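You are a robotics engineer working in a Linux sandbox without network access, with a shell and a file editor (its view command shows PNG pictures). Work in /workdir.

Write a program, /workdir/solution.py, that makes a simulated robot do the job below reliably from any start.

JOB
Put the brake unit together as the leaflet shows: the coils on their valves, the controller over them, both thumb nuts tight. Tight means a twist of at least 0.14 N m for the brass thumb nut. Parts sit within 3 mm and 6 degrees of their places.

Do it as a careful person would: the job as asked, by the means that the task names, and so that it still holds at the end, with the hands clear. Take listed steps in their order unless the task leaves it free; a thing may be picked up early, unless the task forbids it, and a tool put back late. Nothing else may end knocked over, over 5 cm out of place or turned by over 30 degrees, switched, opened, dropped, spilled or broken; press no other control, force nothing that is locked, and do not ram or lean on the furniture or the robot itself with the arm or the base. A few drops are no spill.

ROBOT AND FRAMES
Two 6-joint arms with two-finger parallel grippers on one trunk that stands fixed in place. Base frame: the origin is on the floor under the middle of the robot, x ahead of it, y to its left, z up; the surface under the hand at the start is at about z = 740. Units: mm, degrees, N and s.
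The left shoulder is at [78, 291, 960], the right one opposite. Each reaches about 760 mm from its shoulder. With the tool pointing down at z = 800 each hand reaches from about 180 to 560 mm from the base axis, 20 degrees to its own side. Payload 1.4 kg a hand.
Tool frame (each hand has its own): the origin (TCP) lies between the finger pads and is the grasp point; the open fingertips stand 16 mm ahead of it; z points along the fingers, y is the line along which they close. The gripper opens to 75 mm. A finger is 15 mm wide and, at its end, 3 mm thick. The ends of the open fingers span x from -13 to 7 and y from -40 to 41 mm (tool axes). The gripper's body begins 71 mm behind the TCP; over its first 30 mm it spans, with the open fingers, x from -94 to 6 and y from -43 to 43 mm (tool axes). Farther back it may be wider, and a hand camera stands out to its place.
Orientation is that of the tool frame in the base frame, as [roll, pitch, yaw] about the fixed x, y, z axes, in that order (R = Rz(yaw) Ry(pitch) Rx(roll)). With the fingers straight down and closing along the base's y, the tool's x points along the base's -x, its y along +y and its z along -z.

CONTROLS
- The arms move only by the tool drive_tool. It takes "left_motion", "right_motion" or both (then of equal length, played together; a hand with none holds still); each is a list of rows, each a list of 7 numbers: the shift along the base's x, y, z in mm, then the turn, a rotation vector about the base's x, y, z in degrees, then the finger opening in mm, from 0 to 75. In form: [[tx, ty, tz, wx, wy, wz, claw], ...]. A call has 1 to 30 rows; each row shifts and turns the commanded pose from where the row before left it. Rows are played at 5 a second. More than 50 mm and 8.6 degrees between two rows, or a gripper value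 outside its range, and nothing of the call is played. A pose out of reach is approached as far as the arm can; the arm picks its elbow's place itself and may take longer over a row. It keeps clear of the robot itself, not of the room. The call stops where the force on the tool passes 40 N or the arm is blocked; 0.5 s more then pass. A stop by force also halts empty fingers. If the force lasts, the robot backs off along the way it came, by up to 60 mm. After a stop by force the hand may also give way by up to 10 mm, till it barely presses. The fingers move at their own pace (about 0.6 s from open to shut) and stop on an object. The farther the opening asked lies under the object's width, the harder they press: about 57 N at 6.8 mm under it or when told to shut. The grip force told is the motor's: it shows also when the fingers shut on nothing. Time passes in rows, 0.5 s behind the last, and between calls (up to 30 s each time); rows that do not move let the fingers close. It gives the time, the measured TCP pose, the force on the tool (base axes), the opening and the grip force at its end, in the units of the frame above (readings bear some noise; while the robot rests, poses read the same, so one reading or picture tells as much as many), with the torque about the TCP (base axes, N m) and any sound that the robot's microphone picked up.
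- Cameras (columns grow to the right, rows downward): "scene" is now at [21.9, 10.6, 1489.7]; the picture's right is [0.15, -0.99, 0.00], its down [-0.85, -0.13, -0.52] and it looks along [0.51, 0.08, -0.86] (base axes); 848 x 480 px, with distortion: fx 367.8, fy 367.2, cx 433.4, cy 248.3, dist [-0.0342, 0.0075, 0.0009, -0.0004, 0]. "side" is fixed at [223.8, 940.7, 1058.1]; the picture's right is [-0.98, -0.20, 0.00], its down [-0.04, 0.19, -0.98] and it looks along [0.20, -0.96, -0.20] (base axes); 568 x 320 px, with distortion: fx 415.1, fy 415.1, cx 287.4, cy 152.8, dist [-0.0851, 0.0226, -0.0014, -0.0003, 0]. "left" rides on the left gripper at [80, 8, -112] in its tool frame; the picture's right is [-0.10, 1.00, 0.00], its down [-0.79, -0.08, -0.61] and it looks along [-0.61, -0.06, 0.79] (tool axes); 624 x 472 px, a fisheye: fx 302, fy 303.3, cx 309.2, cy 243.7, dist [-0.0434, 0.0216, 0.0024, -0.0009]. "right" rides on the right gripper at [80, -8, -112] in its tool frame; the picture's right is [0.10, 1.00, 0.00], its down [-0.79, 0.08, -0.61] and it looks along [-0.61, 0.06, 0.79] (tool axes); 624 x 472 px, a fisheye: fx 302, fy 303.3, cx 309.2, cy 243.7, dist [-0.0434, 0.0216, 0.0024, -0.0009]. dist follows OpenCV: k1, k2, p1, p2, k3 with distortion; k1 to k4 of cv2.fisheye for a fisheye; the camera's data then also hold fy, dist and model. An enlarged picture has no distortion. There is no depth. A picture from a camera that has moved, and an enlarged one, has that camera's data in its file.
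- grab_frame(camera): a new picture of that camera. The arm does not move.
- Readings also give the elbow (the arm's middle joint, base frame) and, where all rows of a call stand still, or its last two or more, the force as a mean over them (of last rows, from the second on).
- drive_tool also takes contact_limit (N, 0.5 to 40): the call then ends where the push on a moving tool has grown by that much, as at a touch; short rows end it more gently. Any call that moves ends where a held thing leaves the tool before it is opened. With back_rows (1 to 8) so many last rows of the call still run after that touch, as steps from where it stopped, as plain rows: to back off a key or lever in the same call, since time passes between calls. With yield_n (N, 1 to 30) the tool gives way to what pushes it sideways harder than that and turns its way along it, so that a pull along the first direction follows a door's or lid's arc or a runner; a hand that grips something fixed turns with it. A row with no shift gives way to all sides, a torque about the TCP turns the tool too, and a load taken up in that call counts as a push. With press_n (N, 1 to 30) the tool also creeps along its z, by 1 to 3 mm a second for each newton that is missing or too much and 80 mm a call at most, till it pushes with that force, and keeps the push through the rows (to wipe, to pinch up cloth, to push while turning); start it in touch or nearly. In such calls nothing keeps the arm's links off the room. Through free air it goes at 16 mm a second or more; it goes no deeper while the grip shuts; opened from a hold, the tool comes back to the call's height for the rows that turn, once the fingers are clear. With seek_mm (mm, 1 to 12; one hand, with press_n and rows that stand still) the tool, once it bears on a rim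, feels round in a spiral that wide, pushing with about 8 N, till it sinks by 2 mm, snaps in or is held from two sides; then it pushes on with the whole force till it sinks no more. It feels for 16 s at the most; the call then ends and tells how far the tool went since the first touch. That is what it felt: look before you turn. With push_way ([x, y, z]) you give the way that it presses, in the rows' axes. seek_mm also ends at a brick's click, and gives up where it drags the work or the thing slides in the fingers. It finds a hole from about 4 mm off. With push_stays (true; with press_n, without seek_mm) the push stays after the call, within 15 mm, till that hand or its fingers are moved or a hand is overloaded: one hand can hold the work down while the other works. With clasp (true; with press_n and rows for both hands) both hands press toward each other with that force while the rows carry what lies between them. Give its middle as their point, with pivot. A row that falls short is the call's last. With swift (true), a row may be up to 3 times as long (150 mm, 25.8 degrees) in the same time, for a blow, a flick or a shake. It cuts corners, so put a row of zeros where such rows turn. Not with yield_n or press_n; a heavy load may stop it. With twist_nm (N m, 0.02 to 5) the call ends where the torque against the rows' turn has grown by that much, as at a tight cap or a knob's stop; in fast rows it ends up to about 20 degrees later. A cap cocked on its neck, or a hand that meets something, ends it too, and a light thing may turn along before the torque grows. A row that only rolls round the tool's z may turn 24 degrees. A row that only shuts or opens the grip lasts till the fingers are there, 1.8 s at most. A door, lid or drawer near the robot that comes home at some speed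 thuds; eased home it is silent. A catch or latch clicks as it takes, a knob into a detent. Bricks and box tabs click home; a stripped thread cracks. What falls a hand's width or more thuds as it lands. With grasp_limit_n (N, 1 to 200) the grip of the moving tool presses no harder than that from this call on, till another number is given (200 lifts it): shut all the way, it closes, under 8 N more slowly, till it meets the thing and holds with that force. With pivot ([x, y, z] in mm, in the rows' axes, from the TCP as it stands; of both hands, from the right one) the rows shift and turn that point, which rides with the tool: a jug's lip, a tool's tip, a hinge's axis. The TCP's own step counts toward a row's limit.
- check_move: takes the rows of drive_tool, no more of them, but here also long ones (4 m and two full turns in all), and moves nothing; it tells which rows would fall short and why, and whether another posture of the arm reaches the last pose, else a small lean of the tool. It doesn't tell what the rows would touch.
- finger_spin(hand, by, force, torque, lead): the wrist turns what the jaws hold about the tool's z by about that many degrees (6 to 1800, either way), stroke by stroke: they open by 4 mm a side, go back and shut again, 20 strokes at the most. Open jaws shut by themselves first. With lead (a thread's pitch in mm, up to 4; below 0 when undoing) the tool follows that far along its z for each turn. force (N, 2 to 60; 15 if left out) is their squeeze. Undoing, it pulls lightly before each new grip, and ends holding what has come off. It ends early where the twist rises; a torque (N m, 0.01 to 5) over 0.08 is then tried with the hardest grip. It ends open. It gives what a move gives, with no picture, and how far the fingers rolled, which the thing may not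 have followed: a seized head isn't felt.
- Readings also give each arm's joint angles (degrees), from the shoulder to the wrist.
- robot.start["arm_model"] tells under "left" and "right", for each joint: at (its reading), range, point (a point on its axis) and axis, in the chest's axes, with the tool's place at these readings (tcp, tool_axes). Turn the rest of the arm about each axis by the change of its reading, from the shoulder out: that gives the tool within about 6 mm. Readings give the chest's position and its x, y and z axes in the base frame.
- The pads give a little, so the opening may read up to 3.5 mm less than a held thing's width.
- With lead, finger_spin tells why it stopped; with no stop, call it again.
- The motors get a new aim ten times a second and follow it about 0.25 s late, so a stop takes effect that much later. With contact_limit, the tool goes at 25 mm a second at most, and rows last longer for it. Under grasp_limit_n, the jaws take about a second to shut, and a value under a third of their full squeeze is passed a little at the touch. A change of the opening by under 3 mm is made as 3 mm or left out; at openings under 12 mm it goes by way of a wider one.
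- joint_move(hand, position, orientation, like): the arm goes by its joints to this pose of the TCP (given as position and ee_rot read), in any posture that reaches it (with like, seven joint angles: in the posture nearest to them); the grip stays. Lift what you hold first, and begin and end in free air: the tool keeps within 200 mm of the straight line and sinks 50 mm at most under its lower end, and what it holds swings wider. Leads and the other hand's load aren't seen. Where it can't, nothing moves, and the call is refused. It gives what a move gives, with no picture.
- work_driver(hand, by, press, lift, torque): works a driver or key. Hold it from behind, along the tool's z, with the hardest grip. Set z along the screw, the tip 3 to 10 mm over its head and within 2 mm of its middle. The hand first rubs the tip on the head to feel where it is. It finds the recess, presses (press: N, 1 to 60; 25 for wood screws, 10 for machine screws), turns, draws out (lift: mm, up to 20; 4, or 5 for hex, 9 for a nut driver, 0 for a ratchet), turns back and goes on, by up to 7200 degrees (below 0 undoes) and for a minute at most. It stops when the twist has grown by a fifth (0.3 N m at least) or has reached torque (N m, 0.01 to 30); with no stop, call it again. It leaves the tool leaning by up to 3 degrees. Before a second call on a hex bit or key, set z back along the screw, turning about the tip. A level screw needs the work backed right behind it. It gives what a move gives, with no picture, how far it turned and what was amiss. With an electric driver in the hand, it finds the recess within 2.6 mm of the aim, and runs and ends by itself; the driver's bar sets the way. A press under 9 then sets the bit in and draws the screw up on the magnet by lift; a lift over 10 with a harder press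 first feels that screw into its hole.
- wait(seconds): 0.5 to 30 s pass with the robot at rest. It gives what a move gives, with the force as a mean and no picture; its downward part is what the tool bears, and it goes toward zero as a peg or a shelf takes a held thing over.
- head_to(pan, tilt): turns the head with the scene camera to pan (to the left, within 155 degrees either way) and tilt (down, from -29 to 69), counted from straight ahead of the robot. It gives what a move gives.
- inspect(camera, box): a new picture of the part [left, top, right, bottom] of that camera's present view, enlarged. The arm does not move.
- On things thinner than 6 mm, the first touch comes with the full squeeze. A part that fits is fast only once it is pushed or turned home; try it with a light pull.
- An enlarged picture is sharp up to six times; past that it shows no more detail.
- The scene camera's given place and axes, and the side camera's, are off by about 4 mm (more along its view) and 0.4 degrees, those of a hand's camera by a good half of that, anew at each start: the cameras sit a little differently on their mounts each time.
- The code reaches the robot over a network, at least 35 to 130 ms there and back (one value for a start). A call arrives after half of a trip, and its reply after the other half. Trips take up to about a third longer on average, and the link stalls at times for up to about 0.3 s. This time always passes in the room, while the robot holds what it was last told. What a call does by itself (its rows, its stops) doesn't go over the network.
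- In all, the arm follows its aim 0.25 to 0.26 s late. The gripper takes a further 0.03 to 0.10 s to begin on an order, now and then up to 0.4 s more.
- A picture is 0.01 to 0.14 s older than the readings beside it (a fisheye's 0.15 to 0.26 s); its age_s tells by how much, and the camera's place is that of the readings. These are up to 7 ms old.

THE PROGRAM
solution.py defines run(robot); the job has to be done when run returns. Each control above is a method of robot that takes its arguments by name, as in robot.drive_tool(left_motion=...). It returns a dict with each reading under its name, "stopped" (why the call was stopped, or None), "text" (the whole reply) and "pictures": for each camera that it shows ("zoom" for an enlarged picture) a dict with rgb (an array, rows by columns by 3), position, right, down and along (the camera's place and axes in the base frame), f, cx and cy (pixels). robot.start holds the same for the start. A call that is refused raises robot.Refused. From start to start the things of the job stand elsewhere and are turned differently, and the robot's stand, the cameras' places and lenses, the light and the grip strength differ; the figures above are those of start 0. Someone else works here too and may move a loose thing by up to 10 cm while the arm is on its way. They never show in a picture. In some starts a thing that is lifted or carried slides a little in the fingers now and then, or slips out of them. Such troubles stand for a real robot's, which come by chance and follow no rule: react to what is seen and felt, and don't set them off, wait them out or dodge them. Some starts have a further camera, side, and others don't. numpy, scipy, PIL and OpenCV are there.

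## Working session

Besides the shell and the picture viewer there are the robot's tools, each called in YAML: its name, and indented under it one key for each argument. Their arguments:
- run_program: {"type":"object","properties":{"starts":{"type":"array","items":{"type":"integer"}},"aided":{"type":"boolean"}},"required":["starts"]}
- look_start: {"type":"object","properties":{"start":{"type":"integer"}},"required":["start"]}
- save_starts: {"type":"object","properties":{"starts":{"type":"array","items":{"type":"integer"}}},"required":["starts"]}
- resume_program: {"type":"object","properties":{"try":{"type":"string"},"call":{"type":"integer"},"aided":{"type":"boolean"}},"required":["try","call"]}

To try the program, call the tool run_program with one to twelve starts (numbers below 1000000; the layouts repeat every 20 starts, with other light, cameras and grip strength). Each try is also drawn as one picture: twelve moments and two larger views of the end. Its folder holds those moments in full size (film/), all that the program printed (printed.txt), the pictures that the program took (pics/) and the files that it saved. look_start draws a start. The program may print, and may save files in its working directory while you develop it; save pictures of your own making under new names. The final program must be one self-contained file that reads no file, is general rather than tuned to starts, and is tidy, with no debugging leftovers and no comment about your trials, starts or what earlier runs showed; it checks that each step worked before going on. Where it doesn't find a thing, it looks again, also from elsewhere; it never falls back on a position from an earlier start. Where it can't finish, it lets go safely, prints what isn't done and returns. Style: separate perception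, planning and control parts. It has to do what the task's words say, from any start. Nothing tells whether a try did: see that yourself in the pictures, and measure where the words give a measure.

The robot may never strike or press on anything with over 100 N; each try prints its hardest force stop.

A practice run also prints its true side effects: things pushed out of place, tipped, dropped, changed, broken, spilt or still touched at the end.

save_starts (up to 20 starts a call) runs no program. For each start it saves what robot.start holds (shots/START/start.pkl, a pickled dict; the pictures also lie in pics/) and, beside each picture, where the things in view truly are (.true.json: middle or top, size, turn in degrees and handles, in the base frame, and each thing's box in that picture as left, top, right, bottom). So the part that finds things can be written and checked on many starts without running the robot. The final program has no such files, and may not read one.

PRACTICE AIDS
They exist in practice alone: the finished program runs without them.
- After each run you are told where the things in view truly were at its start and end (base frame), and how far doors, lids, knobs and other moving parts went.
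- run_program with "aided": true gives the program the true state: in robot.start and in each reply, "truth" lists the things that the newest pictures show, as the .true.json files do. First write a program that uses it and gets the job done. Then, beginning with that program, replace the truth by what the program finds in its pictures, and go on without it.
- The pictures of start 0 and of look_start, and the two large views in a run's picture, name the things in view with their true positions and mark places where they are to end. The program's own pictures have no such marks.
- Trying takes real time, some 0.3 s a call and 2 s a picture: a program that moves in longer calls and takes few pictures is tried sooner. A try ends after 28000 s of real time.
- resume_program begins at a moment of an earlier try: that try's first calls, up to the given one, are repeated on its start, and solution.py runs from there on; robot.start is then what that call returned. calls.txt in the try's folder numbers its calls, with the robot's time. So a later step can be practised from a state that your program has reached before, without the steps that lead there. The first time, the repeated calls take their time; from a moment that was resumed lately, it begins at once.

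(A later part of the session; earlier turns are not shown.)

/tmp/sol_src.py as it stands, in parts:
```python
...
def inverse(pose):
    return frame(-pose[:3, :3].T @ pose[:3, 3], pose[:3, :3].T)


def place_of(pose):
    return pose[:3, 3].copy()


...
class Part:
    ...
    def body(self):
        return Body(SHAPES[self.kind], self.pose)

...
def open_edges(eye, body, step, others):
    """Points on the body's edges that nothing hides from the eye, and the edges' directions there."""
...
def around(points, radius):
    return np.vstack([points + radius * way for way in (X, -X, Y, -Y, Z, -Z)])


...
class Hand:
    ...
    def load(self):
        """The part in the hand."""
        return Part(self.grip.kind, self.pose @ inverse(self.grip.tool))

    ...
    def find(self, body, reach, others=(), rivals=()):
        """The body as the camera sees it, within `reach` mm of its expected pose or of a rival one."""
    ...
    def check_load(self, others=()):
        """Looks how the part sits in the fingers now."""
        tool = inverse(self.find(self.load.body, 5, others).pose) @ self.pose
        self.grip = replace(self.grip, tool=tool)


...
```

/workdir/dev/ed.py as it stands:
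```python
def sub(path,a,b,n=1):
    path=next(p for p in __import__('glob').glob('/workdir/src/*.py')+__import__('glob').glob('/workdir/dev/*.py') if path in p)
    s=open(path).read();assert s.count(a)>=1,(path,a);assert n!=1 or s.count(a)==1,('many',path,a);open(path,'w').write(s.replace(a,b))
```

```bash
cd /workdir; cat src/50_arm.py src/60_moves.py
```

```text
# =============================================================================
# Planning: reach, clearance and routes
# =============================================================================

SHOULDERS = {'left': np.array([60.0, 300, 960]), 'right': np.array([60.0, -300, 960])}
SHOULDER_OFFSET, UPPER_ARM, FOREARM, ELBOW_OFFSET, WRIST = 20.0, 264.0, 252.24, 13.76, 74.0
WRIST_IN_TOOL, CAMERA_IN_TOOL = np.array([-44, 0, -166.3]), np.array([80.0, 0, -112])
DOWN = np.diag([-1.0, 1, -1])
PARKED = {'left': frame((250, 460, 980), DOWN), 'right': frame((250, -400, 980), DOWN)}
LOOKOUTS = {'left': frame((490, 290, 900), turn(Z, -90) @ DOWN), 'right': frame((490, -290, 900), turn(Z, 90) @ DOWN)}
PLATFORM = Body([Box((-300, 165), (-420, 420), (700, 870))], np.eye(4))
TRAVEL_CLEARANCE = 28.0


def posture_of(side, pose):
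    """The arm's swing, its wrist's radius and height, and the hand's pitch, sway and roll."""
    wrist = carried(pose, WRIST_IN_TOOL) - SHOULDERS[side]
    swing = heading(wrist)
    hand = turn(Z, -swing) @ pose[:3, :3] @ DOWN
    pitch, roll = np.arctan2(hand[0, 2], hand[2, 2]), np.arctan2(hand[1, 0], hand[1, 1])
    sway = -np.arcsin(np.clip(hand[1, 2], -1, 1))
    return np.array([swing, np.hypot(*wrist[:2]) - SHOULDER_OFFSET + WRIST * np.sin(pitch),
                     wrist[2] + WRIST * np.cos(pitch), *np.degrees([pitch, sway, roll])])


def pose_of(side, posture):
    swing, radius, height, pitch, sway, roll = posture
    rotation = turn(Z, swing) @ turn(Y, pitch) @ turn(X, sway) @ turn(Z, roll) @ DOWN
    wrist = np.array([radius + SHOULDER_OFFSET, 0, height]) - turn(Y, pitch) @ Z * WRIST
    return frame(SHOULDERS[side] + turn(Z, swing) @ wrist - rotation @ WRIST_IN_TOOL, rotation)


def slack(side, pose):
    """How far the arm is from its nearest limit, in mm, with 2 mm to a degree."""
    _, radius, height, pitch, sway, roll = posture_of(side, pose)
    span = max(np.hypot(radius, height), 20.0)
    if span >= UPPER_ARM + FOREARM:
        return UPPER_ARM + FOREARM - span
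    bend = np.degrees(np.arccos((span ** 2 - UPPER_ARM ** 2 - FOREARM ** 2) / (2 * UPPER_ARM * FOREARM)))
    rise = np.arccos((span ** 2 + UPPER_ARM ** 2 - FOREARM ** 2) / (2 * UPPER_ARM * span))
    shoulder, elbow = 90 - np.degrees(np.arctan2(height, radius) + rise), bend + ELBOW_OFFSET
    wrist = pitch - shoulder - elbow + 180
    margins = (shoulder + 60, 160 - elbow, 88 - abs(wrist), 88 - abs(sway), 118 - abs(roll))
    return min(UPPER_ARM + FOREARM - span, radius - 100, 2 * min(margins))


def padded(solids, step, padding):
    """Points on the solids, each with the room that it is to be given."""
    points = np.vstack([(solid if isinstance(solid, Hull) else solid.hull()).skin(step) for solid in solids])
    return np.column_stack([points, np.full(len(points), padding)])


@lru_cache
def hand_skin(opening):
    fingers = finger_solids(opening)
    camera = Hull([(x, y, z) for x, z in ((103, -125), (89, -107), (85, -139), (71, -121)) for y in (-21, 21)]
                  + [(0, y, z) for y in (-12, 12) for z in (-130, -90)])
    return np.vstack([padded(fingers[0::3], 3.5, 0), padded(fingers[1::3], 8, 2),
                      padded(fingers[2::3] + [Box((-95, 6), (-46, 46), (-105, -71)), camera], 16, 6),
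                      padded([Round(45, (-220, -105), at=frame((-44, 0, 0)))], 28, 12)])


@lru_cache
def part_skin(kind):
    return padded([s for s in SHAPES[kind] if np.ptp(s.corners[:, 2]) > 1], 7 if kind == 'controller' else 4, 0)


def skin_of(opening, kind=None, held=None):
    """The hand and the part that it holds, as padded points in the tool frame."""
    skin = hand_skin(round(opening))
    if kind:
        part = part_skin(kind)
        skin = np.vstack([skin, np.column_stack([carried(held, part[:, :3]), part[:, 3]])])
    return skin


def room(pose, skin, obstacles, horizon=TRAVEL_CLEARANCE):
    """The least gap between the skin, at this pose, and the obstacles."""
    points = carried(pose, skin[:, :3])
    low, high, least = points.min(axis=0) - horizon - 12, points.max(axis=0) + horizon + 12, horizon
    for body in obstacles:
        if (body.bounds[0] < high).all() and (body.bounds[1] > low).all():
            least = min(least, (body.clearance(points, horizon + 12) - skin[:, 3]).min())
    return least


def backed_off(side, pose, rise):
    """The pose lifted, and drawn toward the shoulder if that is needed to keep it in reach."""
    inward = unit((SHOULDERS[side] - place_of(pose)) * [1, 1, 0])
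    options = [shifted(pose, rise * Z + back * inward) for back in np.linspace(0, rise, 6)]
    return max(options, key=lambda option: min(slack(side, option), 12))


def stand_off(side, pose, skin, obstacles, least=40):
    """The nearest pose above this one at which the arm's errors can do no harm."""
    for rise in range(least, 150, 12):
        above = backed_off(side, pose, rise)
        if room(above, skin, obstacles) >= TRAVEL_CLEARANCE:
            break
    return above


def sweep(side, start, goal):
    """Poses from start to goal along which the arm's joints move evenly."""
    a, b = posture_of(side, start), posture_of(side, goal)
    count = 1 + int(max(np.abs(b - a) @ [0, 0, 0, 1, 1, 1] / 14, abs(b[5] - a[5]) / 7,
                        abs(b[0] - a[0]) / 4, distance(start, goal) / 35))
    return [pose_of(side, a + (b - a) * (i + 1) / count) for i in range(count)]


def route(side, start, goal, skin, obstacles):
    """The lowest way from start to goal that is well clear of the obstacles, or else the clearest."""
    middle = frame(SHOULDERS[side] * [1, 0.75, 1] + [290, 0, 0], DOWN)
    detours = [[]] + [[backed_off(side, start, rise), backed_off(side, goal, rise)] for rise in (35, 70, 110)]
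    detours += [[backed_off(side, start, rise), middle, backed_off(side, goal, rise)] for rise in (50, 120)]
    wanted = min(room(start, skin, obstacles), room(goal, skin, obstacles)) - 3
    best = (-np.inf, None)
    for stops in ([start] + detour + [goal] for detour in detours):
        poses = [pose for a, b in zip(stops, stops[1:]) for pose in sweep(side, a, b)]
        if min(slack(side, pose) for pose in poses) >= min(2, slack(side, start)):
            least = min(room(pose, skin, obstacles) for pose in poses)
            best = max(best, (least, poses), key=lambda option: option[0])
            if least >= wanted:
                break
    return best[1]


# =============================================================================
# Planning: grips, transfers and screwing strokes
# =============================================================================

PAD = np.array([-1.0, 0, 11.5])  # the point of the pads that is to lie on a round part's axis
FINGER_PLAYS = {9.0: 0.0, 5.0: 6.0}  # the room left beside each open finger, and what it costs
SEATING_TILTS = (-24, 48)
RELAY_COST = 10.0


@dataclass(eq=False)
class Grip:
    """A way to hold a part: the hand, its lean from the part's axis, and the tool's pose in the part's frame."""
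    kind: str
    side: str
    tilt: float
    tool: np.ndarray
    width: float
    cost: float = 0.0
    play: float = 0.0

    @property
    def opening(self):
        return self.width + 2 * self.play

    @property
    def release(self):
        """The opening that lets go of the part on its seat."""
        return self.width + 8 if self.kind in COILS else self.opening


@lru_cache
def grips(kind):
    """The ways to hold a part, the best first.

    The fingers close across a round part's axis, or else on its ends. The controller is taken by its connector.
    """
    found = []
    for side, tilt in product(SHOULDERS, range(-24, 61, 6) if kind == 'controller' else range(-174, 180, 6)):
        rotation, lean = turn(Y, -tilt) @ DOWN, np.radians(tilt)
        if kind == 'controller':
            tool = frame((2.5 + 6 * abs(np.sin(lean))) * Z - rotation @ [-1, 0, FINGER_TIP], rotation)
            found += [Grip(kind, side, tilt, frame(rotation=turn(Z, yaw)) @ tool, 24) for yaw in (90, -90)]
            found += [Grip(kind, side, tilt, frame(-2 * Y, turn(Z, yaw)) @ tool, 48, cost=3) for yaw in (0, 180)]
        else:
            height, width = (3, 25) if kind == 'nut' else (2, 22)
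            found.append(Grip(kind, side, tilt, frame(height * np.cos(lean) * Z - rotation @ PAD, rotation), width))
    for side, spin, flip in product(SHOULDERS, (60, 90, 120), (-90, 90)) if kind in ROUND_PARTS else []:
        rotation = turn(Z, spin) @ turn(X, flip) @ DOWN
        length = NUT_HEIGHT if kind == 'nut' else COIL_HEIGHT
        found.append(Grip(kind, side, 90, frame(-rotation @ PAD, rotation), length, cost=4))
    return sorted((replace(grip, play=play, cost=grip.cost + cost) for grip in found
                   for play, cost in FINGER_PLAYS.items()), key=lambda grip: grip.cost)


def levelled(pose):
    """A round part's pose, spun so that its y axis is level."""
    axis = axis_of(pose)
    y = unit(np.cross(Z, axis)) if abs(axis[2]) < 0.9999 else Y
    return frame(place_of(pose), np.column_stack([np.cross(y, axis), y, axis]))


def look_alikes(kind, pose, step=15):
    """The poses that leave the part as it is."""
    if kind == 'controller':
        return [pose]
    level = levelled(pose)
    return [spun(level, angle) for angle in range(0, 360, step)]


def cheapest(options, further_cost):
    """Of (cost, option) pairs, the cheapest once the further cost, never below zero, is added."""
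    best = (np.inf, None)
    for cost, option in sorted(options, key=lambda pair: pair[0]):
        if cost >= best[0]:
            break
        best = min(best, (cost + further_cost(option), option), key=lambda pair: pair[0])
    return best


def reach_cost(side, pose, rise):
    """How awkward the arm is at this pose and just over it."""
    if axis_of(pose)[2] > -0.45:
        return np.inf
    spare = min(slack(side, pose), slack(side, raised(pose, rise)))
    if spare < 4:
        return np.inf
    *_, sway, roll = posture_of(side, pose)
    return (max(0.0, 40 - spare) / 16) ** 2 + (roll / 100) ** 2 + (sway / 45) ** 2


def room_cost(pose, skin, obstacles, rises=(0, 12, 30)):
    """How tight it is for the hand to come down to this pose."""
    least = np.inf
    for rise in rises:
        least = min(least, room(raised(pose, rise), skin, obstacles, 10) - min(rise / 6, 2))
        if least < -1:
            return np.inf
    return (max(0.0, 6 - least) / 3) ** 2


def sight_cost(pose, target, obstacles):
    """Whether something stands between the hand's camera and its target."""
    line, _ = line_points(carried(raised(pose, 8), CAMERA_IN_TOOL), target + 6 * Z, 8)
    return 4.0 * any(body.clearance(line, 5).min() < 3 for body in obstacles)


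@dataclass
class Transfer:
    """A part is taken in the pose `start` and set down in the pose `goal`, on a seat or on the table."""
    cost: float = np.inf
    part: Part = None
    grip: Grip = None
    start: np.ndarray = None
    goal: np.ndarray = None
    seat: Part = None


@dataclass
class Stroke:
    """A nut is turned clockwise by `angle`, from the pose `start` on."""
    cost: float = np.inf
    grip: Grip = None
    start: np.ndarray = None
    angle: float = 0.0
    seat: Part = None


def best_of(plans, default=None):
    return min(plans, key=lambda plan: plan.cost, default=default)


class Planner:
    """Chooses the next move in a scene. Tool poses near those that went wrong before cost more."""

    def __init__(self, scene, mishaps):
        self.scene, self.mishaps = scene, mishaps
        self.seatings, self.sequels = {}, {}

    def pose_cost(self, side, tool, rise=20):
        cost = reach_cost(side, tool, rise)
        for other, pose in self.mishaps if cost < np.inf else []:
            if side == other and np.linalg.norm((place_of(tool) - place_of(pose))[:2]) < 45:
                cost += 3 * (np.linalg.norm(swing_between(tool, pose)) < 22)
        return cost

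    def taking(self, part, grip, pose):
        """The best look-alike of the part's pose to take it in, with its cost."""
        skin, obstacles = skin_of(grip.opening), self.scene.obstacles(part)
        options = [(grip.cost + self.pose_cost(grip.side, alike @ grip.tool), alike)
                   for alike in look_alikes(part.kind, pose)]

        def further_cost(alike):
            cost = room_cost(alike @ grip.tool, skin, obstacles)
            return cost if cost == np.inf else cost + sight_cost(alike @ grip.tool, place_of(pose), obstacles)
        return cheapest(options, further_cost)

    def seating(self, part, grip, seat):
        """The best look-alike of the seat's pose to bring the part to, with its cost."""
        if part.kind == 'nut':
            stroke = self.stroke(grip, seat, part)
            return stroke.cost - 3, stroke.start
        lowest = 0 if part.kind == 'controller' else 12
        skin, obstacles = skin_of(grip.release), self.scene.obstacles(part)
        options = [(self.pose_cost(grip.side, alike @ grip.tool, ENTRY[part.kind] + 10), alike)
                   for alike in look_alikes(part.kind, seat.on(self.scene.block).pose)]
        cost, goal = cheapest(options, lambda alike: room_cost(raised(alike @ grip.tool, lowest), skin, obstacles))
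        return cost + ((grip.tilt - 15) / 30) ** 2, goal

    def stroke(self, grip, seat, *without):
        """The best stroke on this seat's nut."""
        skin, obstacles = skin_of(grip.opening), self.scene.obstacles(seat, *without)
        poses = look_alikes('nut', seat.on(self.scene.block).pose, 10)[::-1]
        costs = np.array([self.pose_cost(grip.side, pose @ grip.tool) for pose in poses])
        for i in np.nonzero(costs < np.inf)[0]:
            costs[i] += room_cost(poses[i] @ grip.tool, skin, obstacles, (0,)) / 2
        return best_of(Stroke(np.roll(costs, -i)[:steps + 1].max() + 36 / steps + (grip.tilt / 40) ** 2,
                              grip, pose, 10 * steps, seat)
                       for i, pose in enumerate(poses) for steps in (4, 6, 8, 10, 12))

    def screwing(self, seat):
        return best_of(self.stroke(grip, seat) for grip in grips('nut') if -12 <= grip.tilt <= 42 and not grip.cost)

    def straight(self, part, seat, pose):
        """The best transfer of the part from this pose to the seat."""
        best = Transfer()
        for grip in grips(part.kind):
            if SEATING_TILTS[0] <= grip.tilt <= SEATING_TILTS[1] and grip.cost < best.cost:
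                cost, start = self.taking(part, grip, pose)
                if cost < best.cost:
                    if (grip, seat) not in self.seatings:
                        self.seatings[grip, seat] = self.seating(part, grip, seat)
                    more, goal = self.seatings[grip, seat]
                    best = best_of([best, Transfer(cost + more, part, grip, start, goal, seat)])
        return best

    def free_spots(self, part, side):
        """A few bare places of the table, before this arm, with room for the part and the fingers."""
        obstacles = [body for body in self.scene.obstacles(part) if body.bounds[1][2] > self.scene.level + 1]
        points = np.array([(x, y, self.scene.level) for x in (285, 315, 345) for y in range(-280, 281, 35)])
        gaps = np.min([body.clearance(points + 3 * Z, 100) for body in obstacles], axis=0)
        points = points[gaps > min(75 if part.kind == 'controller' else 45, gaps.max() - 5)]
        return sorted(points, key=lambda point: abs(point[1] - SHOULDERS[side][1] / 4) + abs(point[0] - 330))[:8]

    def setting_down(self, part, grip):
        """The best pose on the table from which the part will come to rest, with its cost.

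        A round part that is set down leaning rights itself. If it can't be stood up, it is laid down.
        """
        if part.kind == 'controller':
            tilts = [(0.0, 0)]
        else:
            tilts = [((lean / 12) ** 2, lean) for lean in range(-24, 25, 6)]
            tilts += [(RELAY_COST + (lean / 8) ** 2, lean + lying) for lying in (-90, 90) for lean in range(-18, 19, 9)]
        skin, obstacles = skin_of(grip.opening), self.scene.obstacles(part)
        spots, options = self.free_spots(part, grip.side), []
        for (cost, tilt), yaw in product(tilts, range(0, 360, 30)):
            rotation = turn(Z, yaw) @ turn(Y, tilt)
            if (rotation @ axis_of(grip.tool))[2] < -0.5:
                foot = -(part_skin(part.kind)[:, :3] @ rotation[2]).min() * Z
                poses = [frame(spot + foot, rotation) for spot in spots]
                options += [(cost + self.pose_cost(grip.side, pose @ grip.tool), pose) for pose in poses]

        def further_cost(pose):
            cost = room_cost(pose @ grip.tool, skin, obstacles)
            if part.kind == 'controller' and cost < np.inf:
                cost += room_cost(raised(pose, 8), part_skin(part.kind), obstacles, (0,))
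                if pose.tobytes() not in self.sequels:
                    self.sequels[pose.tobytes()] = min(self.straight(part, CONTROLLER_SEAT, pose).cost, 20)
                cost += self.sequels[pose.tobytes()]
            return cost
        return cheapest(options, further_cost)

    def relay(self, part):
        """The best transfer of the part to a place on the table from which it is easier to fit."""
        best = Transfer()
        takings = [(*self.taking(part, grip, part.pose), grip) for grip in grips(part.kind)]
        for cost, start, grip in sorted(takings, key=lambda taking: taking[0]):
            if cost + RELAY_COST < best.cost:
                more, goal = self.setting_down(part, grip)
                best = best_of([best, Transfer(cost + more + RELAY_COST, part, grip, start, goal)])
        return best

    def toward(self, seat):
        """The best transfer that brings a part to the seat or nearer to it."""
        parts = [part for part in self.scene.loose if part.kind == seat.kind]
        best = best_of((self.straight(part, seat, part.pose) for part in parts), Transfer())
        return best if best.cost < RELAY_COST else best_of([best] + [self.relay(part) for part in parts])

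    def next_transfer(self, seat):
        """Like `toward`, but a loose part that is in the way is first put aside."""
        best = self.toward(seat)
        wanted = [part for part in self.scene.loose if part.kind == seat.kind]
        for other in self.scene.loose if best.cost == np.inf else []:
            if other not in wanted and any(distance(other.pose, part.pose) < 250 for part in wanted):
                cleared = replace(self.scene, loose=[part for part in self.scene.loose if part is not other])
                if Planner(cleared, self.mishaps).toward(seat).cost < np.inf:
                    best = best_of([best, self.relay(other)])
        return best

    def next_move(self, seat):
        return self.screwing(seat) if seat in self.scene.filled else self.next_transfer(seat)
```

```bash
cd /workdir; cat src/70_hand.py src/80_skills.py
```

```text
# =============================================================================
# Control: the hands
# =============================================================================

FULL_GRIP, LIGHT_GRIP, FULL_OPENING = 200, 22, 75.0
HINDRANCE = 11.0  # a force against a move that is more than the joints' friction


class Hand:
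    """An arm with its gripper and camera. All of its poses are in the terms of its own readings."""

    def __init__(self, robot, side):
        self.robot, self.side = robot, side
        self.note(robot.start)
        self.command, self.opening = self.pose, min(self.gap, FULL_OPENING)
        self.grip = None  # how a part is held now, if one is
        self.camera, self.mount, self.mount_error = None, None, np.zeros(3)

    def note(self, reply):
        position, angles, self.gap, self.force, self.moment = (
            reply[f'{self.side}_{name}'] for name in ('position', 'ee_rot', 'finger_gap', 'contact_force', 'moment'))
        self.pose = frame(position, Rotation.from_euler('xyz', angles, degrees=True).as_matrix())

    @property
    def skin(self):
        return skin_of(self.gap, self.grip.kind, inverse(self.grip.tool)) if self.grip else skin_of(self.gap)

    @property
    def load(self):
        """The part in the hand."""
        return Part(self.grip.kind, self.pose @ inverse(self.grip.tool))

    @property
    def lag(self):
        """How far the tool is from its command."""
        return place_of(self.pose) - place_of(self.command)

    def move(self, poses, opening=None, pace=40.0, rest=2, **limits):
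        """Commands the poses in turn, `pace` mm a row. Tells whether the move ran to its end."""
        if opening is not None:
            self.opening = float(np.clip(opening, 0, FULL_OPENING))
        steps = [self.command]
        for goal in poses:
            start = steps[-1]
            count = 1 + int(max(distance(start, goal) / pace, np.linalg.norm(swing_between(start, goal)) / 8.2))
            steps += [blend(start, goal, (i + 1) / count) for i in range(count)]
        steps += [steps[-1]] * rest
        for first in range(0, len(steps) - 1, 30):
            chunk = steps[first:first + 31]
            rows = [[*map(float, place_of(b) - place_of(a)), *map(float, swing_between(a, b)), self.opening]
                    for a, b in zip(chunk, chunk[1:])]
            reply = self.robot.drive_tool(**{f'{self.side}_motion': rows}, **limits)
            self.note(reply)
            ended = bool(reply['stopped']) or 'short' in reply['text']
            self.command = self.pose if ended else chunk[-1]
            if self.grip and self.gap < self.grip.width - 8:
                kind, self.grip = self.grip.kind, None
                raise Trouble(f'the {NAMES[kind]} slipped out of the fingers')
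            if ended:
                return False
        return True

    def travel(self, goal, obstacles, opening=None):
        for _ in range(3):
            skin = self.skin if opening is None else skin_of(opening)
            poses = route(self.side, self.command, goal, skin, obstacles)
            if poses and self.move(poses, opening):
                return
            self.move([backed_off(self.side, self.pose, 30)], pace=15)
        raise Trouble(f'the {self.side} arm could not get through')

    def correct(self, goal, share=1.0, **options):
        """Moves the command by what the tool lacks of the goal."""
        place = place_of(self.command) + share * (place_of(goal) - place_of(self.pose))
        rotation = turn(swing_between(self.pose, goal), share) @ self.command[:3, :3]
        return self.move([frame(place, rotation)], **options)

    def reach(self, goal, tolerance, pace=10):
        """Brings the tool itself, which trails its command, to the goal."""
        if slack(self.side, goal) < -4:
            raise Trouble(f'the {self.side} arm does not reach that far')
        self.correct(goal, pace=pace)
        for _ in range(3):
            lack = place_of(goal) - place_of(self.pose)
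            if np.linalg.norm(lack) > tolerance and unit(lack) @ self.force > -HINDRANCE:
                self.correct(goal, 0.7, pace=pace, rest=1)

    def withdraw(self, obstacles):
        self.move([raised(self.command, 22)], pace=10, rest=0)
        self.move([stand_off(self.side, self.command, self.skin, obstacles, 12)], pace=20, rest=1)

    def close(self, force, width):
        self.move([], 0, grasp_limit_n=force)
        if abs(self.gap - width) > 4.5:
            self.move([], rest=3)
        if abs(self.gap - width) > 4.5:
            raise Trouble('the fingers did not close on the part')

    def release(self, opening):
        self.grip = None
        self.move([], opening, rest=3)

    def start_camera(self):
        self.camera = Camera(self.robot, self.side, table_patch((200, 420) if self.side == 'left' else (-420, -200)))
        self.mount = inverse(self.pose) @ self.camera.pose
        views, gaps = [], []
        for opening in (60, 24):
            self.move([], opening, rest=5)
            views.append(self.view(carried(self.pose, list(product((-16, 16), (-42, 42), (-15, 28))))))
            gaps.append(self.gap)
        self.mount_error = mount_error(self.pose, views, gaps)

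    def view(self, points, blockers=(), correction=np.eye(4)):
        """A view of the points; `correction` takes the hand's own terms to those of the points."""
        self.camera.pose = correction @ self.pose @ self.mount
        return self.camera.view(points, [Body(finger_solids(self.gap), correction @ self.pose), *blockers],
                                correction @ frame(self.pose[:3, :3] @ self.mount_error))

    def find(self, body, reach, others=(), rivals=()):
        """The body as the camera sees it, within `reach` mm of its expected pose or of a rival one."""
        points, _ = open_edges(place_of(self.pose @ self.mount), body, 4, others)
        view = self.view(around(points if len(points) else place_of(body.pose), reach + 7), others)
        fit = locate(view, body.solids, [body.pose, *rivals], reach, others)
        if fit.support < 0.7:
            guesses = neighbours(view.eye, body.pose, 0, lean=15 if size_of(body.solids) < 100 else 0)
            fit = max(fit, locate(view, body.solids, guesses, reach + 10, others), key=lambda fit: fit.support)
        if fit.support < 0.58:
            raise Trouble(f'the {self.side} hand does not see what it came for')
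        return Body(body.solids, fit.pose)

    def check_load(self, others=()):
        """Looks how the part sits in the fingers now."""
        tool = inverse(self.find(self.load.body, 5, others).pose) @ self.pose
        self.grip = replace(self.grip, tool=tool)


# =============================================================================
# Control: taking, setting down, fitting and screwing
# =============================================================================

# How far over its place a part is let go; the coils and the controller slide down the rest.
RELEASE_HEIGHT = {'yellow': 11.0, 'blue': 11.0, 'controller': 1.0}
MOUTHS = {'yellow': [(0, 0, -COIL_HEIGHT / 2)], 'blue': [(0, 0, -COIL_HEIGHT / 2)], 'nut': [(0, 0, -NUT_HEIGHT / 2)],
          'controller': [(x, y, -CONTROLLER_HEIGHT) for x, y in STUDS]}
FIRST_SEARCH = 36  # how far from its expected place a hand's camera may find the block
TIGHT_TWIST, LEAST_TWIST = 0.28, 0.19  # read from the motors, so well over the 0.14 N m asked for
NEARLY_DOWN = 1.4


def look_around(hand, scene):
    """Searches with the hand's camera, from the side, for what the head's camera does not see."""
    hand.travel(LOOKOUTS[hand.side], scene.obstacles(), FULL_OPENING)
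    correction = scene.block @ inverse(hand.find(scene.landmark(), 2 * FIRST_SEARCH).pose)
    camera = correction @ hand.pose @ hand.mount
    search = Search(scene, place_of(camera), partial(hand.view, correction=correction))
    tiles = [tile for tile in SMALL_TILES if angle_between(
        area_points(*tile, scene.level).mean(axis=0) - place_of(camera), axis_of(camera)) < 45]
    search.for_controller(search.look(around(place_of(scene.block), 300)))
    search.for_round_parts(tiles)


def take(hand, plan, scene):
    grip, obstacles = plan.grip, scene.obstacles()
    hand.travel(stand_off(hand.side, plan.start @ grip.tool, skin_of(grip.opening), obstacles), obstacles, grip.opening)
    part = Part(grip.kind, plan.start)
    seen = hand.find(part.body, 28, rivals=[part.flipped.pose] if part.kind in ROUND_PARTS else [])
    if np.linalg.norm(swing_between(seen.pose, plan.start)) > 18:
        plan.part.pose = frame(place_of(plan.start), seen.pose[:3, :3])
        raise Trouble(f'the {NAMES[grip.kind]} does not lie as it seemed to')
    if hand.pose[2, 3] > (seen.pose @ grip.tool)[2, 3] + 45:
        hand.correct(backed_off(hand.side, seen.pose @ grip.tool, 34), pace=20, rest=1)
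    for rise, tolerance in ((17, 3), (0, 1.5)):
        hand.reach(raised(seen.pose @ grip.tool, rise), tolerance)
        seen = hand.find(seen, 6)
    if distance(hand.pose, seen.pose @ grip.tool) > 10:
        raise Trouble(f'the {NAMES[grip.kind]} has been moved')
    if distance(hand.pose, seen.pose @ grip.tool) > 2:
        hand.reach(seen.pose @ grip.tool, 1.5)
    hand.close(FULL_GRIP if grip.kind == 'controller' else LIGHT_GRIP, grip.width)
    hand.grip = grip
    hand.withdraw(scene.obstacles(plan.part))
    hand.check_load()


def set_down(hand, goal, obstacles):
    """Lowers the part until the tool stops following its command, and lets go."""
    kind, tool = hand.grip.kind, goal @ hand.grip.tool
    hand.travel(stand_off(hand.side, tool, hand.skin, obstacles), obstacles)
    hand.check_load()
    hand.correct(raised(goal @ hand.grip.tool, 26), pace=10)
    lags = []
    while len(lags) < 16 and (len(lags) < 3 or lags[-1] < min(lags[-4:]) + 4):
        hand.move([raised(hand.command, -4)], rest=1)
        lags.append(hand.lag[2])
    hand.move([raised(hand.command, lags[-1] - min(lags[-4:]) - 1)])
    hand.release(hand.grip.opening)
    hand.withdraw(obstacles + [Part(kind, goal).body])


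class Fitting:
    """Brings the part in the hand to a seat, guided by the sight of both."""

    def __init__(self, hand, goal, scene):
        self.hand, self.kind, self.landmark = hand, hand.grip.kind, scene.landmark()
        self.seat = inverse(scene.block) @ goal

    def tool_at(self, height):
        return self.landmark.pose @ raised(self.seat, height) @ self.hand.grip.tool

    def look(self, reach=5):
        self.hand.check_load([self.landmark])
        self.landmark = self.hand.find(self.landmark, reach, [self.hand.load.body])

    def offset(self):
        """How far the part's holes are beside their pins, and its height over the seat."""
        mouths = MOUTHS[self.kind]
        shifts = carried(inverse(self.landmark.pose @ self.seat) @ self.hand.load.pose, mouths) - mouths
        return np.hypot(*shifts.T[:2]).max(), shifts[:, 2].mean()

    def arrive(self, obstacles):
        hand = self.hand
        hand.travel(stand_off(hand.side, self.tool_at(ENTRY[self.kind]), hand.skin, obstacles, 30), obstacles)
        self.look(FIRST_SEARCH)
        hand.correct(self.tool_at(ENTRY[self.kind] + 16), pace=12)
        self.look()

    def align(self):
        height = ENTRY[self.kind] + 4
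        for allowed in (1.2, 1.2, 1.6, 2.0, 2.5):
            self.hand.reach(self.tool_at(height), 1.0, pace=6)
            self.look()
            beside, over = self.offset()
            if beside < allowed and over < height + 4:
                return
        raise Trouble(f'the {NAMES[self.kind]} could not be lined up with its place')

    def lower(self, height, **limits):
        """Goes straight down toward this height over the seat."""
        way = axis_of(self.landmark.pose) * (height - self.offset()[1])
        self.hand.move([shifted(self.hand.command, way)], pace=3, **limits)

    def slide_on(self):
        """Puts a coil or the controller over its pins and as far down as it is to be carried."""
        entry = ENTRY[self.kind]
        for _ in range(3):
            self.align()
            self.lower(entry - 11)
            self.hand.check_load([self.landmark])
            if self.offset()[1] < entry - 5:
                break
        else:
            raise Trouble(f'the {NAMES[self.kind]} does not go on')
        for _ in range(4):
            if self.offset()[1] > RELEASE_HEIGHT[self.kind] + 2.5:
                self.lower(max(RELEASE_HEIGHT[self.kind], self.offset()[1] - 16), contact_limit=12)


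def fit_part(hand, seat, goal, scene, obstacles):
    fitting = Fitting(hand, goal, scene)
    fitting.arrive(obstacles)
    fitting.slide_on()
    hand.release(hand.grip.release)
    hand.withdraw(obstacles + [seat.on(scene.block).body])


def steady_peak(twists):
    """The highest twist that two readings in a row bear out; a single one is too noisy."""
    return float(np.convolve(twists, [0.5, 0.5]).max())


class Screwing:
    """Turns a nut in strokes about its stud.

    The arm's errors differ between the two ends of a stroke, so the controller is looked at from both.
    """

    def __init__(self, hand, stroke, scene):
        self.hand, self.grip, self.angle = hand, stroke.grip, stroke.angle
        self.ends = [scene.landmark(stroke.seat)] * 2
        self.seat = inverse(scene.block) @ stroke.start
        self.height, self.lags = ENTRY['nut'] / 2, [np.zeros(3)] * 2

    def nut_at(self, share, rise=0.0):
        lid = blend(self.ends[0].pose, self.ends[1].pose, share)
        return lid @ raised(spun(self.seat, -share * self.angle), self.height + rise)

    def swing(self, first, last, rise=0.0, **options):
        """Moves along the stroke from one share of it to another, allowing for the arm's sag."""
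        shares = np.linspace(first, last, 2 + int(abs(last - first) * self.angle / 8))[1:]
        sag = np.mean(self.lags, axis=0)
        return self.hand.move([shifted(self.nut_at(share, rise) @ self.grip.tool, -sag) for share in shares], **options)

    def look(self, end, reach=5):
        """Sees the controller from this end of the stroke, and how high the nut is, if that is on its stud."""
        hand = self.hand
        nut = hand.load.body if hand.grip else Part('nut', self.nut_at(end)).body
        self.ends[end], self.lags[end] = hand.find(self.ends[end], reach, [nut]), hand.lag
        if not hand.grip:
            seen = hand.find(Part('nut', self.nut_at(end)).body, 5)
            *beside, self.height = place_of(inverse(self.ends[end].pose @ self.seat) @ seen.pose)
            if np.hypot(*beside) > 4:
                raise Trouble('the nut is not on its stud')

    def arrive(self, obstacles, rise):
        """Comes to the start of the stroke, `rise` mm too high, by way of its end."""
        hand = self.hand
        skin, opening = (hand.skin, None) if hand.grip else (skin_of(self.grip.opening), self.grip.opening)
        hand.travel(stand_off(hand.side, self.nut_at(1, 5) @ self.grip.tool, skin, obstacles), obstacles, opening)
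        self.look(1, FIRST_SEARCH)
        self.ends[0] = self.ends[1]
        hand.correct(self.nut_at(1, rise) @ self.grip.tool, pace=12)
        self.look(1)
        self.ends[0], self.lags[0] = self.ends[1], self.lags[1]
        self.swing(1, 0, rise)
        self.look(0, 14)

    def twist(self):
        """The torque with which the nut holds against a clockwise turn, the arm's friction included."""
        nut = self.nut_at(0.5)
        lever = (place_of(self.hand.pose) - place_of(nut)) / 1000
        return float((self.hand.moment + np.cross(lever, self.hand.force)) @ axis_of(nut))

    def feel(self, friction=None):
        """A stroke in small steps that ends when the nut is tight. Returns the twist at each step."""
        shares, twists = np.linspace(0, 1, 1 + int(self.angle / 5)), []
        for i, (first, last) in enumerate(zip(shares, shares[1:])):
            ran = self.swing(first, last)
            twists.append(self.twist() - (friction[i] if friction else 0))
            if friction and (steady_peak(twists) >= TIGHT_TWIST or twists[-1] > 1.6 * TIGHT_TWIST or not ran):
                break
        return twists

    def stroke(self, friction=None):
        """Grips, turns, lets go and comes back. Returns the highest twist felt."""
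        hand = self.hand
        if distance(hand.pose, self.nut_at(0) @ self.grip.tool) > 2.5:
            hand.reach(self.nut_at(0) @ self.grip.tool, 1.5)
        hand.close(FULL_GRIP if friction else LIGHT_GRIP, self.grip.width)
        if friction:
            twists = self.feel(friction)
            share, twist = len(twists) / len(friction), steady_peak(twists)
        else:
            self.swing(0, 1, rest=1)
            share, twist = 1.0, 0.0
        hand.release(self.grip.opening)
        if share == 1:
            self.look(1)
        if twist < TIGHT_TWIST:
            self.swing(share, 0, rest=1)
        return twist

    def run_down(self):
        heights = []
        while self.height > NEARLY_DOWN:
            if len(heights) < 3:
                self.look(0)
            self.stroke()
            heights.append(self.height)
            turns = int(540 / self.angle) + 1
            if len(heights) > turns and heights[-1] > heights[-1 - turns] - 0.6:
                break

    def tighten(self):
        friction = list(np.convolve(np.pad(self.feel(), 2, 'reflect'), np.full(5, 0.2), 'valid'))
        self.swing(1, 0, rest=1)
        twists = [0.0]
        while twists[-1] < TIGHT_TWIST and min(twists[-2:]) < LEAST_TWIST:
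            if len(twists) * self.angle > 1100:
                raise Trouble('the nut does not get tight')
            twists.append(self.stroke(friction))
        if self.height > NEARLY_DOWN + 1:
            raise Trouble('the nut is stuck above the controller')


def start_nut(hand, stroke, scene, obstacles):
    """Sets the nut on its stud and turns it until the thread has taken."""
    screwing = Screwing(hand, stroke, scene)
    screwing.arrive(obstacles, 20)
    fitting = Fitting(hand, stroke.start, scene)
    fitting.landmark = screwing.ends[0]
    fitting.align()
    screwing.ends[0], screwing.grip, screwing.height = fitting.landmark, hand.grip, ENTRY['nut'] - 4
    fitting.lower(screwing.height)
    screwing.swing(0, 1)
    hand.release(stroke.grip.opening)
    hand.withdraw(obstacles + [stroke.seat.on(scene.block).body])


def screw_nut(hand, stroke, scene):
    screwing = Screwing(hand, stroke, scene)
    screwing.arrive(scene.obstacles(), 16)
    hand.reach(screwing.nut_at(0) @ stroke.grip.tool, 1.5)
    screwing.run_down()
    screwing.tighten()
    hand.withdraw(scene.obstacles())
```

```bash
cd /workdir; cat src/90_job.py dev/dbg.py dev/rp.py dev/s.py; cat dev/dg.sh
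```

```text
# =============================================================================
# The job
# =============================================================================

MOST_STEPS = 45
HEAD_PANS = (0, 18, -18)


class Job:
    """Looks at the table, does the next step of the leaflet, and looks again, until nothing is left."""

    def __init__(self, robot):
        self.failures = (Trouble, robot.Refused)
        self.hands = {side: Hand(robot, side) for side in SHOULDERS}
        self.scout = Scout(robot)
        self.tight, self.mishaps = [], []

    @property
    def left_to_do(self):
        done = [seat for seat in self.scout.scene.filled if seat not in NUT_SEATS] + self.tight
        return [seat for seat in SEATS if seat not in done]

    def carry_out(self):
        for hand in self.hands.values():
            hand.travel(PARKED[hand.side], [PLATFORM])
            hand.start_camera()
        for _ in range(MOST_STEPS):
            for scene in self.scenes():
                if not self.left_to_do:
                    return
                planner = Planner(scene, self.mishaps)
                plan = planner.next_move(self.left_to_do[0])
                if plan.cost < np.inf:
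                    self.step(plan, planner)
                    break
            else:
                raise Trouble(f'no way was found to fit the {NAMES[self.left_to_do[0].kind]}')
        raise Trouble('too many steps went wrong')

    def scenes(self):
        """The table as the head's camera shows it, and then, for as long as is asked, as it shows from elsewhere."""
        for pan in HEAD_PANS:
            try:
                scene = self.scout.survey(pan, self.tight)
            except self.failures as trouble:
                print(f'Looking again: {trouble}.')
                continue
            yield scene
            for hand in self.hands.values():
                if scene.lacking(*SHAPES):
                    try:
                        look_around(hand, scene)
                    except self.failures as trouble:
                        print(f'Looking again: {trouble}.')
                    hand.travel(PARKED[hand.side], scene.obstacles())
                    yield scene

    def step(self, plan, planner):
        hand, scene = self.hands[plan.grip.side], planner.scene
        try:
            if isinstance(plan, Stroke):
                screw_nut(hand, plan, scene)
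                self.tight.append(plan.seat)
            else:
                self.transfer(hand, plan, planner)
        except self.failures as trouble:
            print(f'Trying again: {trouble}.')
            self.mishaps.append((hand.side, hand.pose))
            self.let_go(hand, plan, planner)
        added = [plan.seat.on(scene.block).body] if plan.seat else [Part(plan.part.kind, plan.goal).body]
        hand.travel(PARKED[hand.side], scene.obstacles() + added)

    @staticmethod
    def transfer(hand, plan, planner):
        scene, part, seat = planner.scene, plan.part, plan.seat
        take(hand, plan, scene)
        obstacles = scene.obstacles(part)
        if seat is None:
            return set_down(hand, plan.goal, obstacles)
        cost, goal = planner.seating(part, hand.grip, seat)
        if cost == np.inf:
            raise Trouble(f'the {NAMES[part.kind]} sits badly in the fingers')
        if part.kind == 'nut':
            return start_nut(hand, planner.stroke(hand.grip, seat, part), scene, obstacles)
        return fit_part(hand, seat, goal, scene, obstacles)

    def let_go(self, hand, plan, planner):
        """Sets down what the hand holds, if anything, and draws the hand clear."""
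        if hand.grip:
            obstacles = planner.scene.obstacles(plan.part)
            try:
                hand.withdraw(obstacles)
                _, goal = planner.setting_down(plan.part, hand.grip)
                return set_down(hand, plan.start if goal is None else goal, obstacles)
            except self.failures as trouble:
                print(f'While setting down: {trouble}.')
        hand.release(plan.grip.opening)
        return hand.withdraw(planner.scene.obstacles())


def run(robot):
    job = Job(robot)
    try:
        job.carry_out()
    except job.failures as trouble:
        print(f'Giving up: {trouble}.')
    if job.left_to_do:
        print('Not done: ' + ', '.join(NAMES[seat.kind] for seat in job.left_to_do) + '.')
    else:
        print('The brake unit is assembled, and both nuts are tight.')
# ---- dev-only logging ----
import pickle,time,sys,builtins,re
np.set_printoptions(precision=1,suppress=True,linewidth=200)
COUNT=[0];SAVE=True;LOG=open('log.txt','w',buffering=1);CALLS=[0];T0=time.time()
def log(*a): builtins.print(*a,file=LOG)
def print(*a): log('!!',*a);builtins.print(*a)
def overlay(view,bodies,text='',others=()):
    im=np.clip(view.rgb,0,255).astype(np.uint8)[:,:,::-1].copy()
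    for b in bodies:
        _,px,_=visible_edges(view,b,4/view.scale(place_of(b.pose)),others)
        for p in px:
            x,y=int(round(p[0])),int(round(p[1]))
            if 0<=x<im.shape[1] and 0<=y<im.shape[0]: im[y,x]=(255,0,255) if b is bodies[0] else (255,255,0)
    for i,t in enumerate(text.split('\n')): cv2.putText(im,t,(2,im.shape[0]-8-18*i),0,0.6,(255,255,255),1,cv2.LINE_AA)
    return im
def name_of(solids): return 'block' if solids[0] is BLOCK[0] else next((k for k,v in SHAPES.items() if v is solids),'lid')
def dump(view,n,**k):
    pickle.dump(dict(rgb=cv2.imencode('.png',np.clip(view.rgb,0,255).astype(np.uint8))[1],f=view.f,centre=view.centre,pose=view.pose,blockers=[(b.solids[0].corners[0,1]*-2,b.pose) for b in view.blockers[:1]],**k),open('v%03d.pkl'%n,'wb'))
_locate=locate
def locate(view,solids,guesses,reach,others=(),**k):
    t=time.time();f=_locate(view,solids,guesses,reach,others,**k);g=guesses[0];COUNT[0]+=1
    log('  #%d'%COUNT[0],name_of(solids),'r%g sup %.2f col %.1f doubt %.2f'%(reach,f.support,f.colour,f.doubt),'d',place_of(f.pose)-place_of(g),'rot',turn_vector(f.pose[:3,:3]@g[:3,:3].T),'%.1fs'%(time.time()-t))
    if SAVE:
        cv2.imwrite('o%03d.jpg'%COUNT[0],overlay(view,[Body(solids,f.pose)],'%d %s %.2f'%(COUNT[0],name_of(solids),f.support),others=others))
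        if f.support<0.7 or SAVE=='all':
            dump(view,COUNT[0],name=name_of(solids),solids=pickle.dumps([(type(s).__name__,vars(s)) for s in solids]),ncoils=(len(solids)-len(BLOCK))//len(SHAPES['blue']),guesses=guesses,reach=reach,others=[(name_of(o.solids),o.pose) for o in others],fit=f.pose,k=k)
    return f
_note=Hand.note
def note(s,r): s.r=r;_note(s,r)
Hand.note=note
_move=Hand.move
def move(s,poses,*a,**k):
    ok=False
    try: ok=_move(s,poses,*a,**k);return ok
    finally:
        r=s.r;f=sys._getframe(1);who=f.f_code.co_name+'<'+f.f_back.f_code.co_name
        log('   ',s.side[0],who,'c%d t%.0f'%(CALLS[0],r['time_s']),place_of(s.pose),'lag',s.lag,turn_vector(s.pose[:3,:3]@s.command[:3,:3].T),'F',np.array(s.force),'M',np.round(np.array(s.moment)*100),'gap',s.gap,r[s.side+'_grip_force'],*[l for l in r['text'].split('\n') if re.search('sound|hear|crack|thud|click|microph',l)],'' if ok else 'NOT OK '+str(r['stopped'] or r['text'][-400:].replace('\n',' | ')))
Hand.move=move
def kind(n): return 'yellow' if 'yellow' in n else 'blue' if 'blue valve' in n else 'nut' if 'nut' in n else 'controller' if 'contr' in n else 'block' if 'block' in n else 'other'
def after(owner,name,fn):
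    old=getattr(owner,name)
    def new(*a,**k):
        t=time.time();r=old(*a,**k)
        try: fn(r,time.time()-t,*a)
        except Exception as e: log('LOGGER',name,repr(e))
        return r
    setattr(owner,name,new)
def tilt_of(p): return '%.0f'%angle_between(axis_of(p),Z)
NS=[0]
def on_survey(sc,dt,*a):
    NS[0]+=1;pickle.dump(dict(block=sc.block,filled=[SEATS.index(s) for s in sc.filled],loose=[(p.kind,p.pose) for p in sc.loose],clutter=dict(vars(sc.clutter))),open('scene%02d.pkl'%NS[0],'wb'))
    log('== SURVEY %d c%d %.0fs (real %.0f) filled'%(NS[0],CALLS[0],dt,time.time()-T0),[SEATS.index(s) for s in sc.filled],'lacking',[sc.lacking(k) for k in SHAPES],'block',place_of(sc.block),*['%s%s/%s'%(p.kind[0],np.int32(place_of(p.pose)),tilt_of(p.pose)) for p in sc.loose])
after(Scout,'survey',on_survey)
def on_plan(p,dt,*a):
    if p.grip: log('== PLAN %.0fs cost %.1f'%(dt,p.cost),p.grip.kind,p.grip.side,'tilt',p.grip.tilt,'w',p.grip.width,place_of(p.start),tilt_of(p.start),*(['angle',p.angle] if isinstance(p,Stroke) else ['->',place_of(p.goal),tilt_of(p.goal),'SEAT' if p.seat else 'RELAY']))
after(Planner,'next_transfer',on_plan);after(Planner,'screwing',on_plan)
after(Hand,'start_camera',lambda r,dt,h: log('mount',h.side,h.mount_error))
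after(Hand,'check_load',lambda r,dt,h,*a: log('     held at',place_of(inverse(h.grip.tool)),'axis',axis_of(inverse(h.grip.tool))*57.3))
after(Fitting,'look',lambda r,dt,f,*a: log('     OFFSET %.1f %.1f'%f.offset(),place_of(inverse(f.landmark.pose@f.seat)@f.hand.load.pose),swing_between(f.landmark.pose@f.seat,f.hand.load.pose)))
after(Screwing,'look',lambda r,dt,s,end,*a: log('     NUT end',end,'height %.2f'%s.height,'tool miss',place_of(inverse(s.nut_at(end)@s.grip.tool)@s.hand.pose),'ends differ',place_of(s.ends[1].pose@s.seat)-place_of(s.ends[0].pose@s.seat)))
after(Screwing,'feel',lambda r,dt,s,*a: log('     TWISTS',np.int32(np.round(np.array(r)*100))))
class Counting:
    def __init__(s,robot): s._r=robot
    def __getattr__(s,n):
        v=getattr(s._r,n)
        if n in('start','Refused'): return v
        def call(*a,**k): CALLS[0]+=1;return v(*a,**k)
        return call
_run=run
PRE=[]
_init=Job.__init__
def init(s,robot):
    _init(s,robot);JOB.append(s)
    if robot.start['time_s']>5:
        s.scout.scene.filled=SEATS[:PRE[0]] if PRE else []
        for h in s.hands.values():
            if h.pose[2,3]<900: h.move([],max(h.gap+10,40));h.move([raised(h.command,60)],pace=15)
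JOB=[];Job.__init__=init
def run(robot): _run(Counting(robot));log('== END real %.0f'%(time.time()-T0))
# helpers to replay the pictures of a run folder
from s import *
import os,re
def pic(path):
    j=json.load(open(path[:-4]+'.json'));j['rgb']=cv2.imread(path)[:,:,::-1];return j
def scene_of(run,n):
    d=pickle.load(open('%s/scene%02d.pkl'%(run,n),'rb'));c=Clutter.__new__(Clutter);c.__dict__.update(d['clutter'])
    return Scene(d['block'],[SEATS[i] for i in d['filled']],[Part(k,p) for k,p in d['loose']],c)
def first_survey(run):
    fs=sorted(glob.glob(run+'/pics/*.png'),key=lambda f:int(os.path.basename(f).split('_')[0]))
    i=[k for k,f in enumerate(fs) if f.endswith('_scene.png')][1];plain=pic(fs[i])
    class R:
        def grab_frame(s,camera): return dict(pictures={camera:plain})
    cam=Camera(R(),'scene',table_patch((-300,300)));views=[]
    for f in fs[i+1:]:
        if 'zoom' not in f: continue
        p=pic(f)
        if p['position'][2]<1300: break
        views.append(View(p,camera_pose(p),cam.gains))
    return views
def closest(views,point):
    return min((v for v in views if v.f>1500),key=lambda v:np.linalg.norm(v.pixels(point)-[v.width/2,v.height/2]))
def all_views(run,head=True):
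    fs=sorted(glob.glob(run+'/pics/*.png'),key=lambda f:int(os.path.basename(f).split('_')[0]));gains=None;out=[]
    for f in fs:
        j=json.load(open(f[:-4]+'.json'))
        if f.endswith('_scene.png') and '000_' not in f:
            plain=pic(f)
            class R:
                def grab_frame(s,camera): return dict(pictures={camera:plain})
            gains=Camera(R(),'scene',table_patch((-300,300))).gains
        if 'zoom' in f and j['position'][2]>1300: out.append((f,j,gains))
    return out
def view_of(e): p=pic(e[0]);return View(p,camera_pose(p),e[2])
def views_at(run,point,fmin=1500,near=60):
    r=[]
    for e in all_views(run):
        j=e[1];l=carried(inverse(camera_pose(j)),point);px=j['f']*l[:2]/l[2]+[j['cx'],j['cy']]
        if j['f']>fmin and np.linalg.norm(px-[424,241])<near: r.append(e)
    return r
import sys,time,pickle,glob,json; sys.path.insert(0,'/workdir/dev')
import build
open('/tmp/sol_src.py','w').write(build.source()); sys.path.insert(0,'/tmp')
from sol_src import *
import sol_src
from mont import mont
np.set_printoptions(precision=2,suppress=True,linewidth=200)
def overlay(view,bodies,text='',crop=None,size=None,others=()):
    im=np.clip(view.rgb,0,255).astype(np.uint8)[:,:,::-1].copy()
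    im[view.blocked>0]=(im[view.blocked>0]*0.6+np.array([0,40,0])).astype(np.uint8)
    k=1
    if crop is not None:
        c=view.pixels(place_of(bodies[0].pose));r=crop*view.scale(place_of(bodies[0].pose));k=size/(2*r);o=c-r
        im=cv2.warpAffine(im,np.array([[k,0,-o[0]*k],[0,k,-o[1]*k]]),(size,size),flags=cv2.INTER_LINEAR if k>1 else cv2.INTER_AREA)
    else: o=np.zeros(2)
    for b in bodies:
        _,px,_=visible_edges(view,b,4/k/view.scale(place_of(b.pose)),others)
        for p in (px-o)*k:
            x,y=int(round(p[0])),int(round(p[1]))
            if 0<=x<im.shape[1] and 0<=y<im.shape[0]: im[y,x]=(255,0,255) if b is bodies[0] else (255,255,0)
    for i,t in enumerate(text.split('\n')): cv2.putText(im,t,(2,11+12*i),0,0.36,(255,255,255),1,cv2.LINE_AA)
    return im
def solids_of(n): return BLOCK if n=='block' else SHAPES[n]
def loadv(p):
    d=pickle.load(open(p,'rb'))
    v=View(dict(rgb=cv2.imdecode(d['rgb'],1),f=d['f'],cx=d['centre'][0],cy=d['centre'][1]),d['pose'],[1,1,1],[Body(finger_solids(g),P) for g,P in d['blockers']])
    d['others']=[Body(solids_of(n),P) for n,P in d['others'] if n not in('?','lid')]
    return v,d
#!/bin/bash
# digest of run folders
for d in "$@"; do echo "#### $d"; grep -nE '^(== PLAN|== END|!!|mount)|NOT OK|TWISTS' $d/log.txt | sed -E 's/ +/ /g' | cut -c1-${W:-150}; grep -nE '#[0-9]+ ' $d/log.txt | awk '$6<0.68' | sed -E 's/ +/ /g' | cut -c1-120; done
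```

```bash
cd /workdir/dev; cat ed.py mont.py; cat > /tmp/e1.py <<'EOF'
from ed import sub
sub('70_hand', '''    def find(self, body, reach, others=(), rivals=()):
        """The body as the camera sees it, within `reach` mm of its expected pose or of a rival one."""
        points, _ = open_edges(place_of(self.pose @ self.mount), body, 4, others)
        view = self.view(around(points if len(points) else place_of(body.pose), reach + 7), others)
''', '''    def find(self, body, reach, before=(), beside=(), rivals=()):
        """The body as the camera sees it, within `reach` mm of its expected pose or of a rival one.

        Other bodies may stand `before` it, where they are left out of the picture, or `beside` it.
        """
        others = [*before, *beside]
        points, _ = open_edges(place_of(self.pose @ self.mount), body, 4, others)
        view = self.view(around(points if len(points) else place_of(body.pose), reach + 7), before)
''')
sub('70_hand', '''    def check_load(self, others=()):
        """Looks how the part sits in the fingers now."""
        tool = inverse(self.find(self.load.body, 5, others).pose) @ self.pose''', '''    def check_load(self, beside=()):
        """Looks how the part sits in the fingers now."""
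        tool = inverse(self.find(self.load.body, 5, beside=beside).pose) @ self.pose''')
EOF
python3 - < /tmp/e1.py; cd ..; grep -hE '#[0-9]+ ' runs/021_*/log.txt runs/019_*/log.txt | awk '{print $2, $9}' | sort -k1,1 -k2,2n | awk '{a[$1]=a[$1]" "$2; n[$1]++} END{for(k in a){m=split(a[k],b," "); print k, m, b[int(m*0.5)], b[int(m*0.9)], b[int(m*0.99)], b[m]}}'
```

```text
def sub(path,a,b,n=1):
    path=next(p for p in __import__('glob').glob('/workdir/src/*.py')+__import__('glob').glob('/workdir/dev/*.py') if path in p)
    s=open(path).read();assert s.count(a)>=1,(path,a);assert n!=1 or s.count(a)==1,('many',path,a);open(path,'w').write(s.replace(a,b))
import sys,cv2,numpy as np
def mont(files,out,cols=2,w=None,label=True):
    ims=[cv2.imread(f) if isinstance(f,str) else f for f in files]
    if w: ims=[cv2.resize(i,(w,int(i.shape[0]*w/i.shape[1])),interpolation=cv2.INTER_AREA if w<i.shape[1] else cv2.INTER_CUBIC) for i in ims]
    H=max(i.shape[0] for i in ims);W=max(i.shape[1] for i in ims)
    rows=(len(ims)+cols-1)//cols
    o=np.zeros((rows*H,cols*W,3),np.uint8)
    for k,i in enumerate(ims):
        o[k//cols*H:k//cols*H+i.shape[0],k%cols*W:k%cols*W+i.shape[1]]=i
        if label and isinstance(files[k],str): cv2.putText(o,files[k].split('/')[-1][:-4],(k%cols*W+3,k//cols*H+14),0,0.5,(0,0,255),1)
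    cv2.imwrite(out,o)
if __name__=='__main__':
    mont(sys.argv[4:],sys.argv[1],int(sys.argv[2]),int(sys.argv[3]) or None)
nut 762 0.15 0.20 0.34 0.45
block 386 0.16 1.95 3.19 3.52
lid 482 0.15 0.20 0.32 0.38
yellow 361 0.09 0.17 1.18 36.44
controller 384 0.12 0.16 0.31 0.42
blue 413 0.09 0.22 1.50 11.39
```

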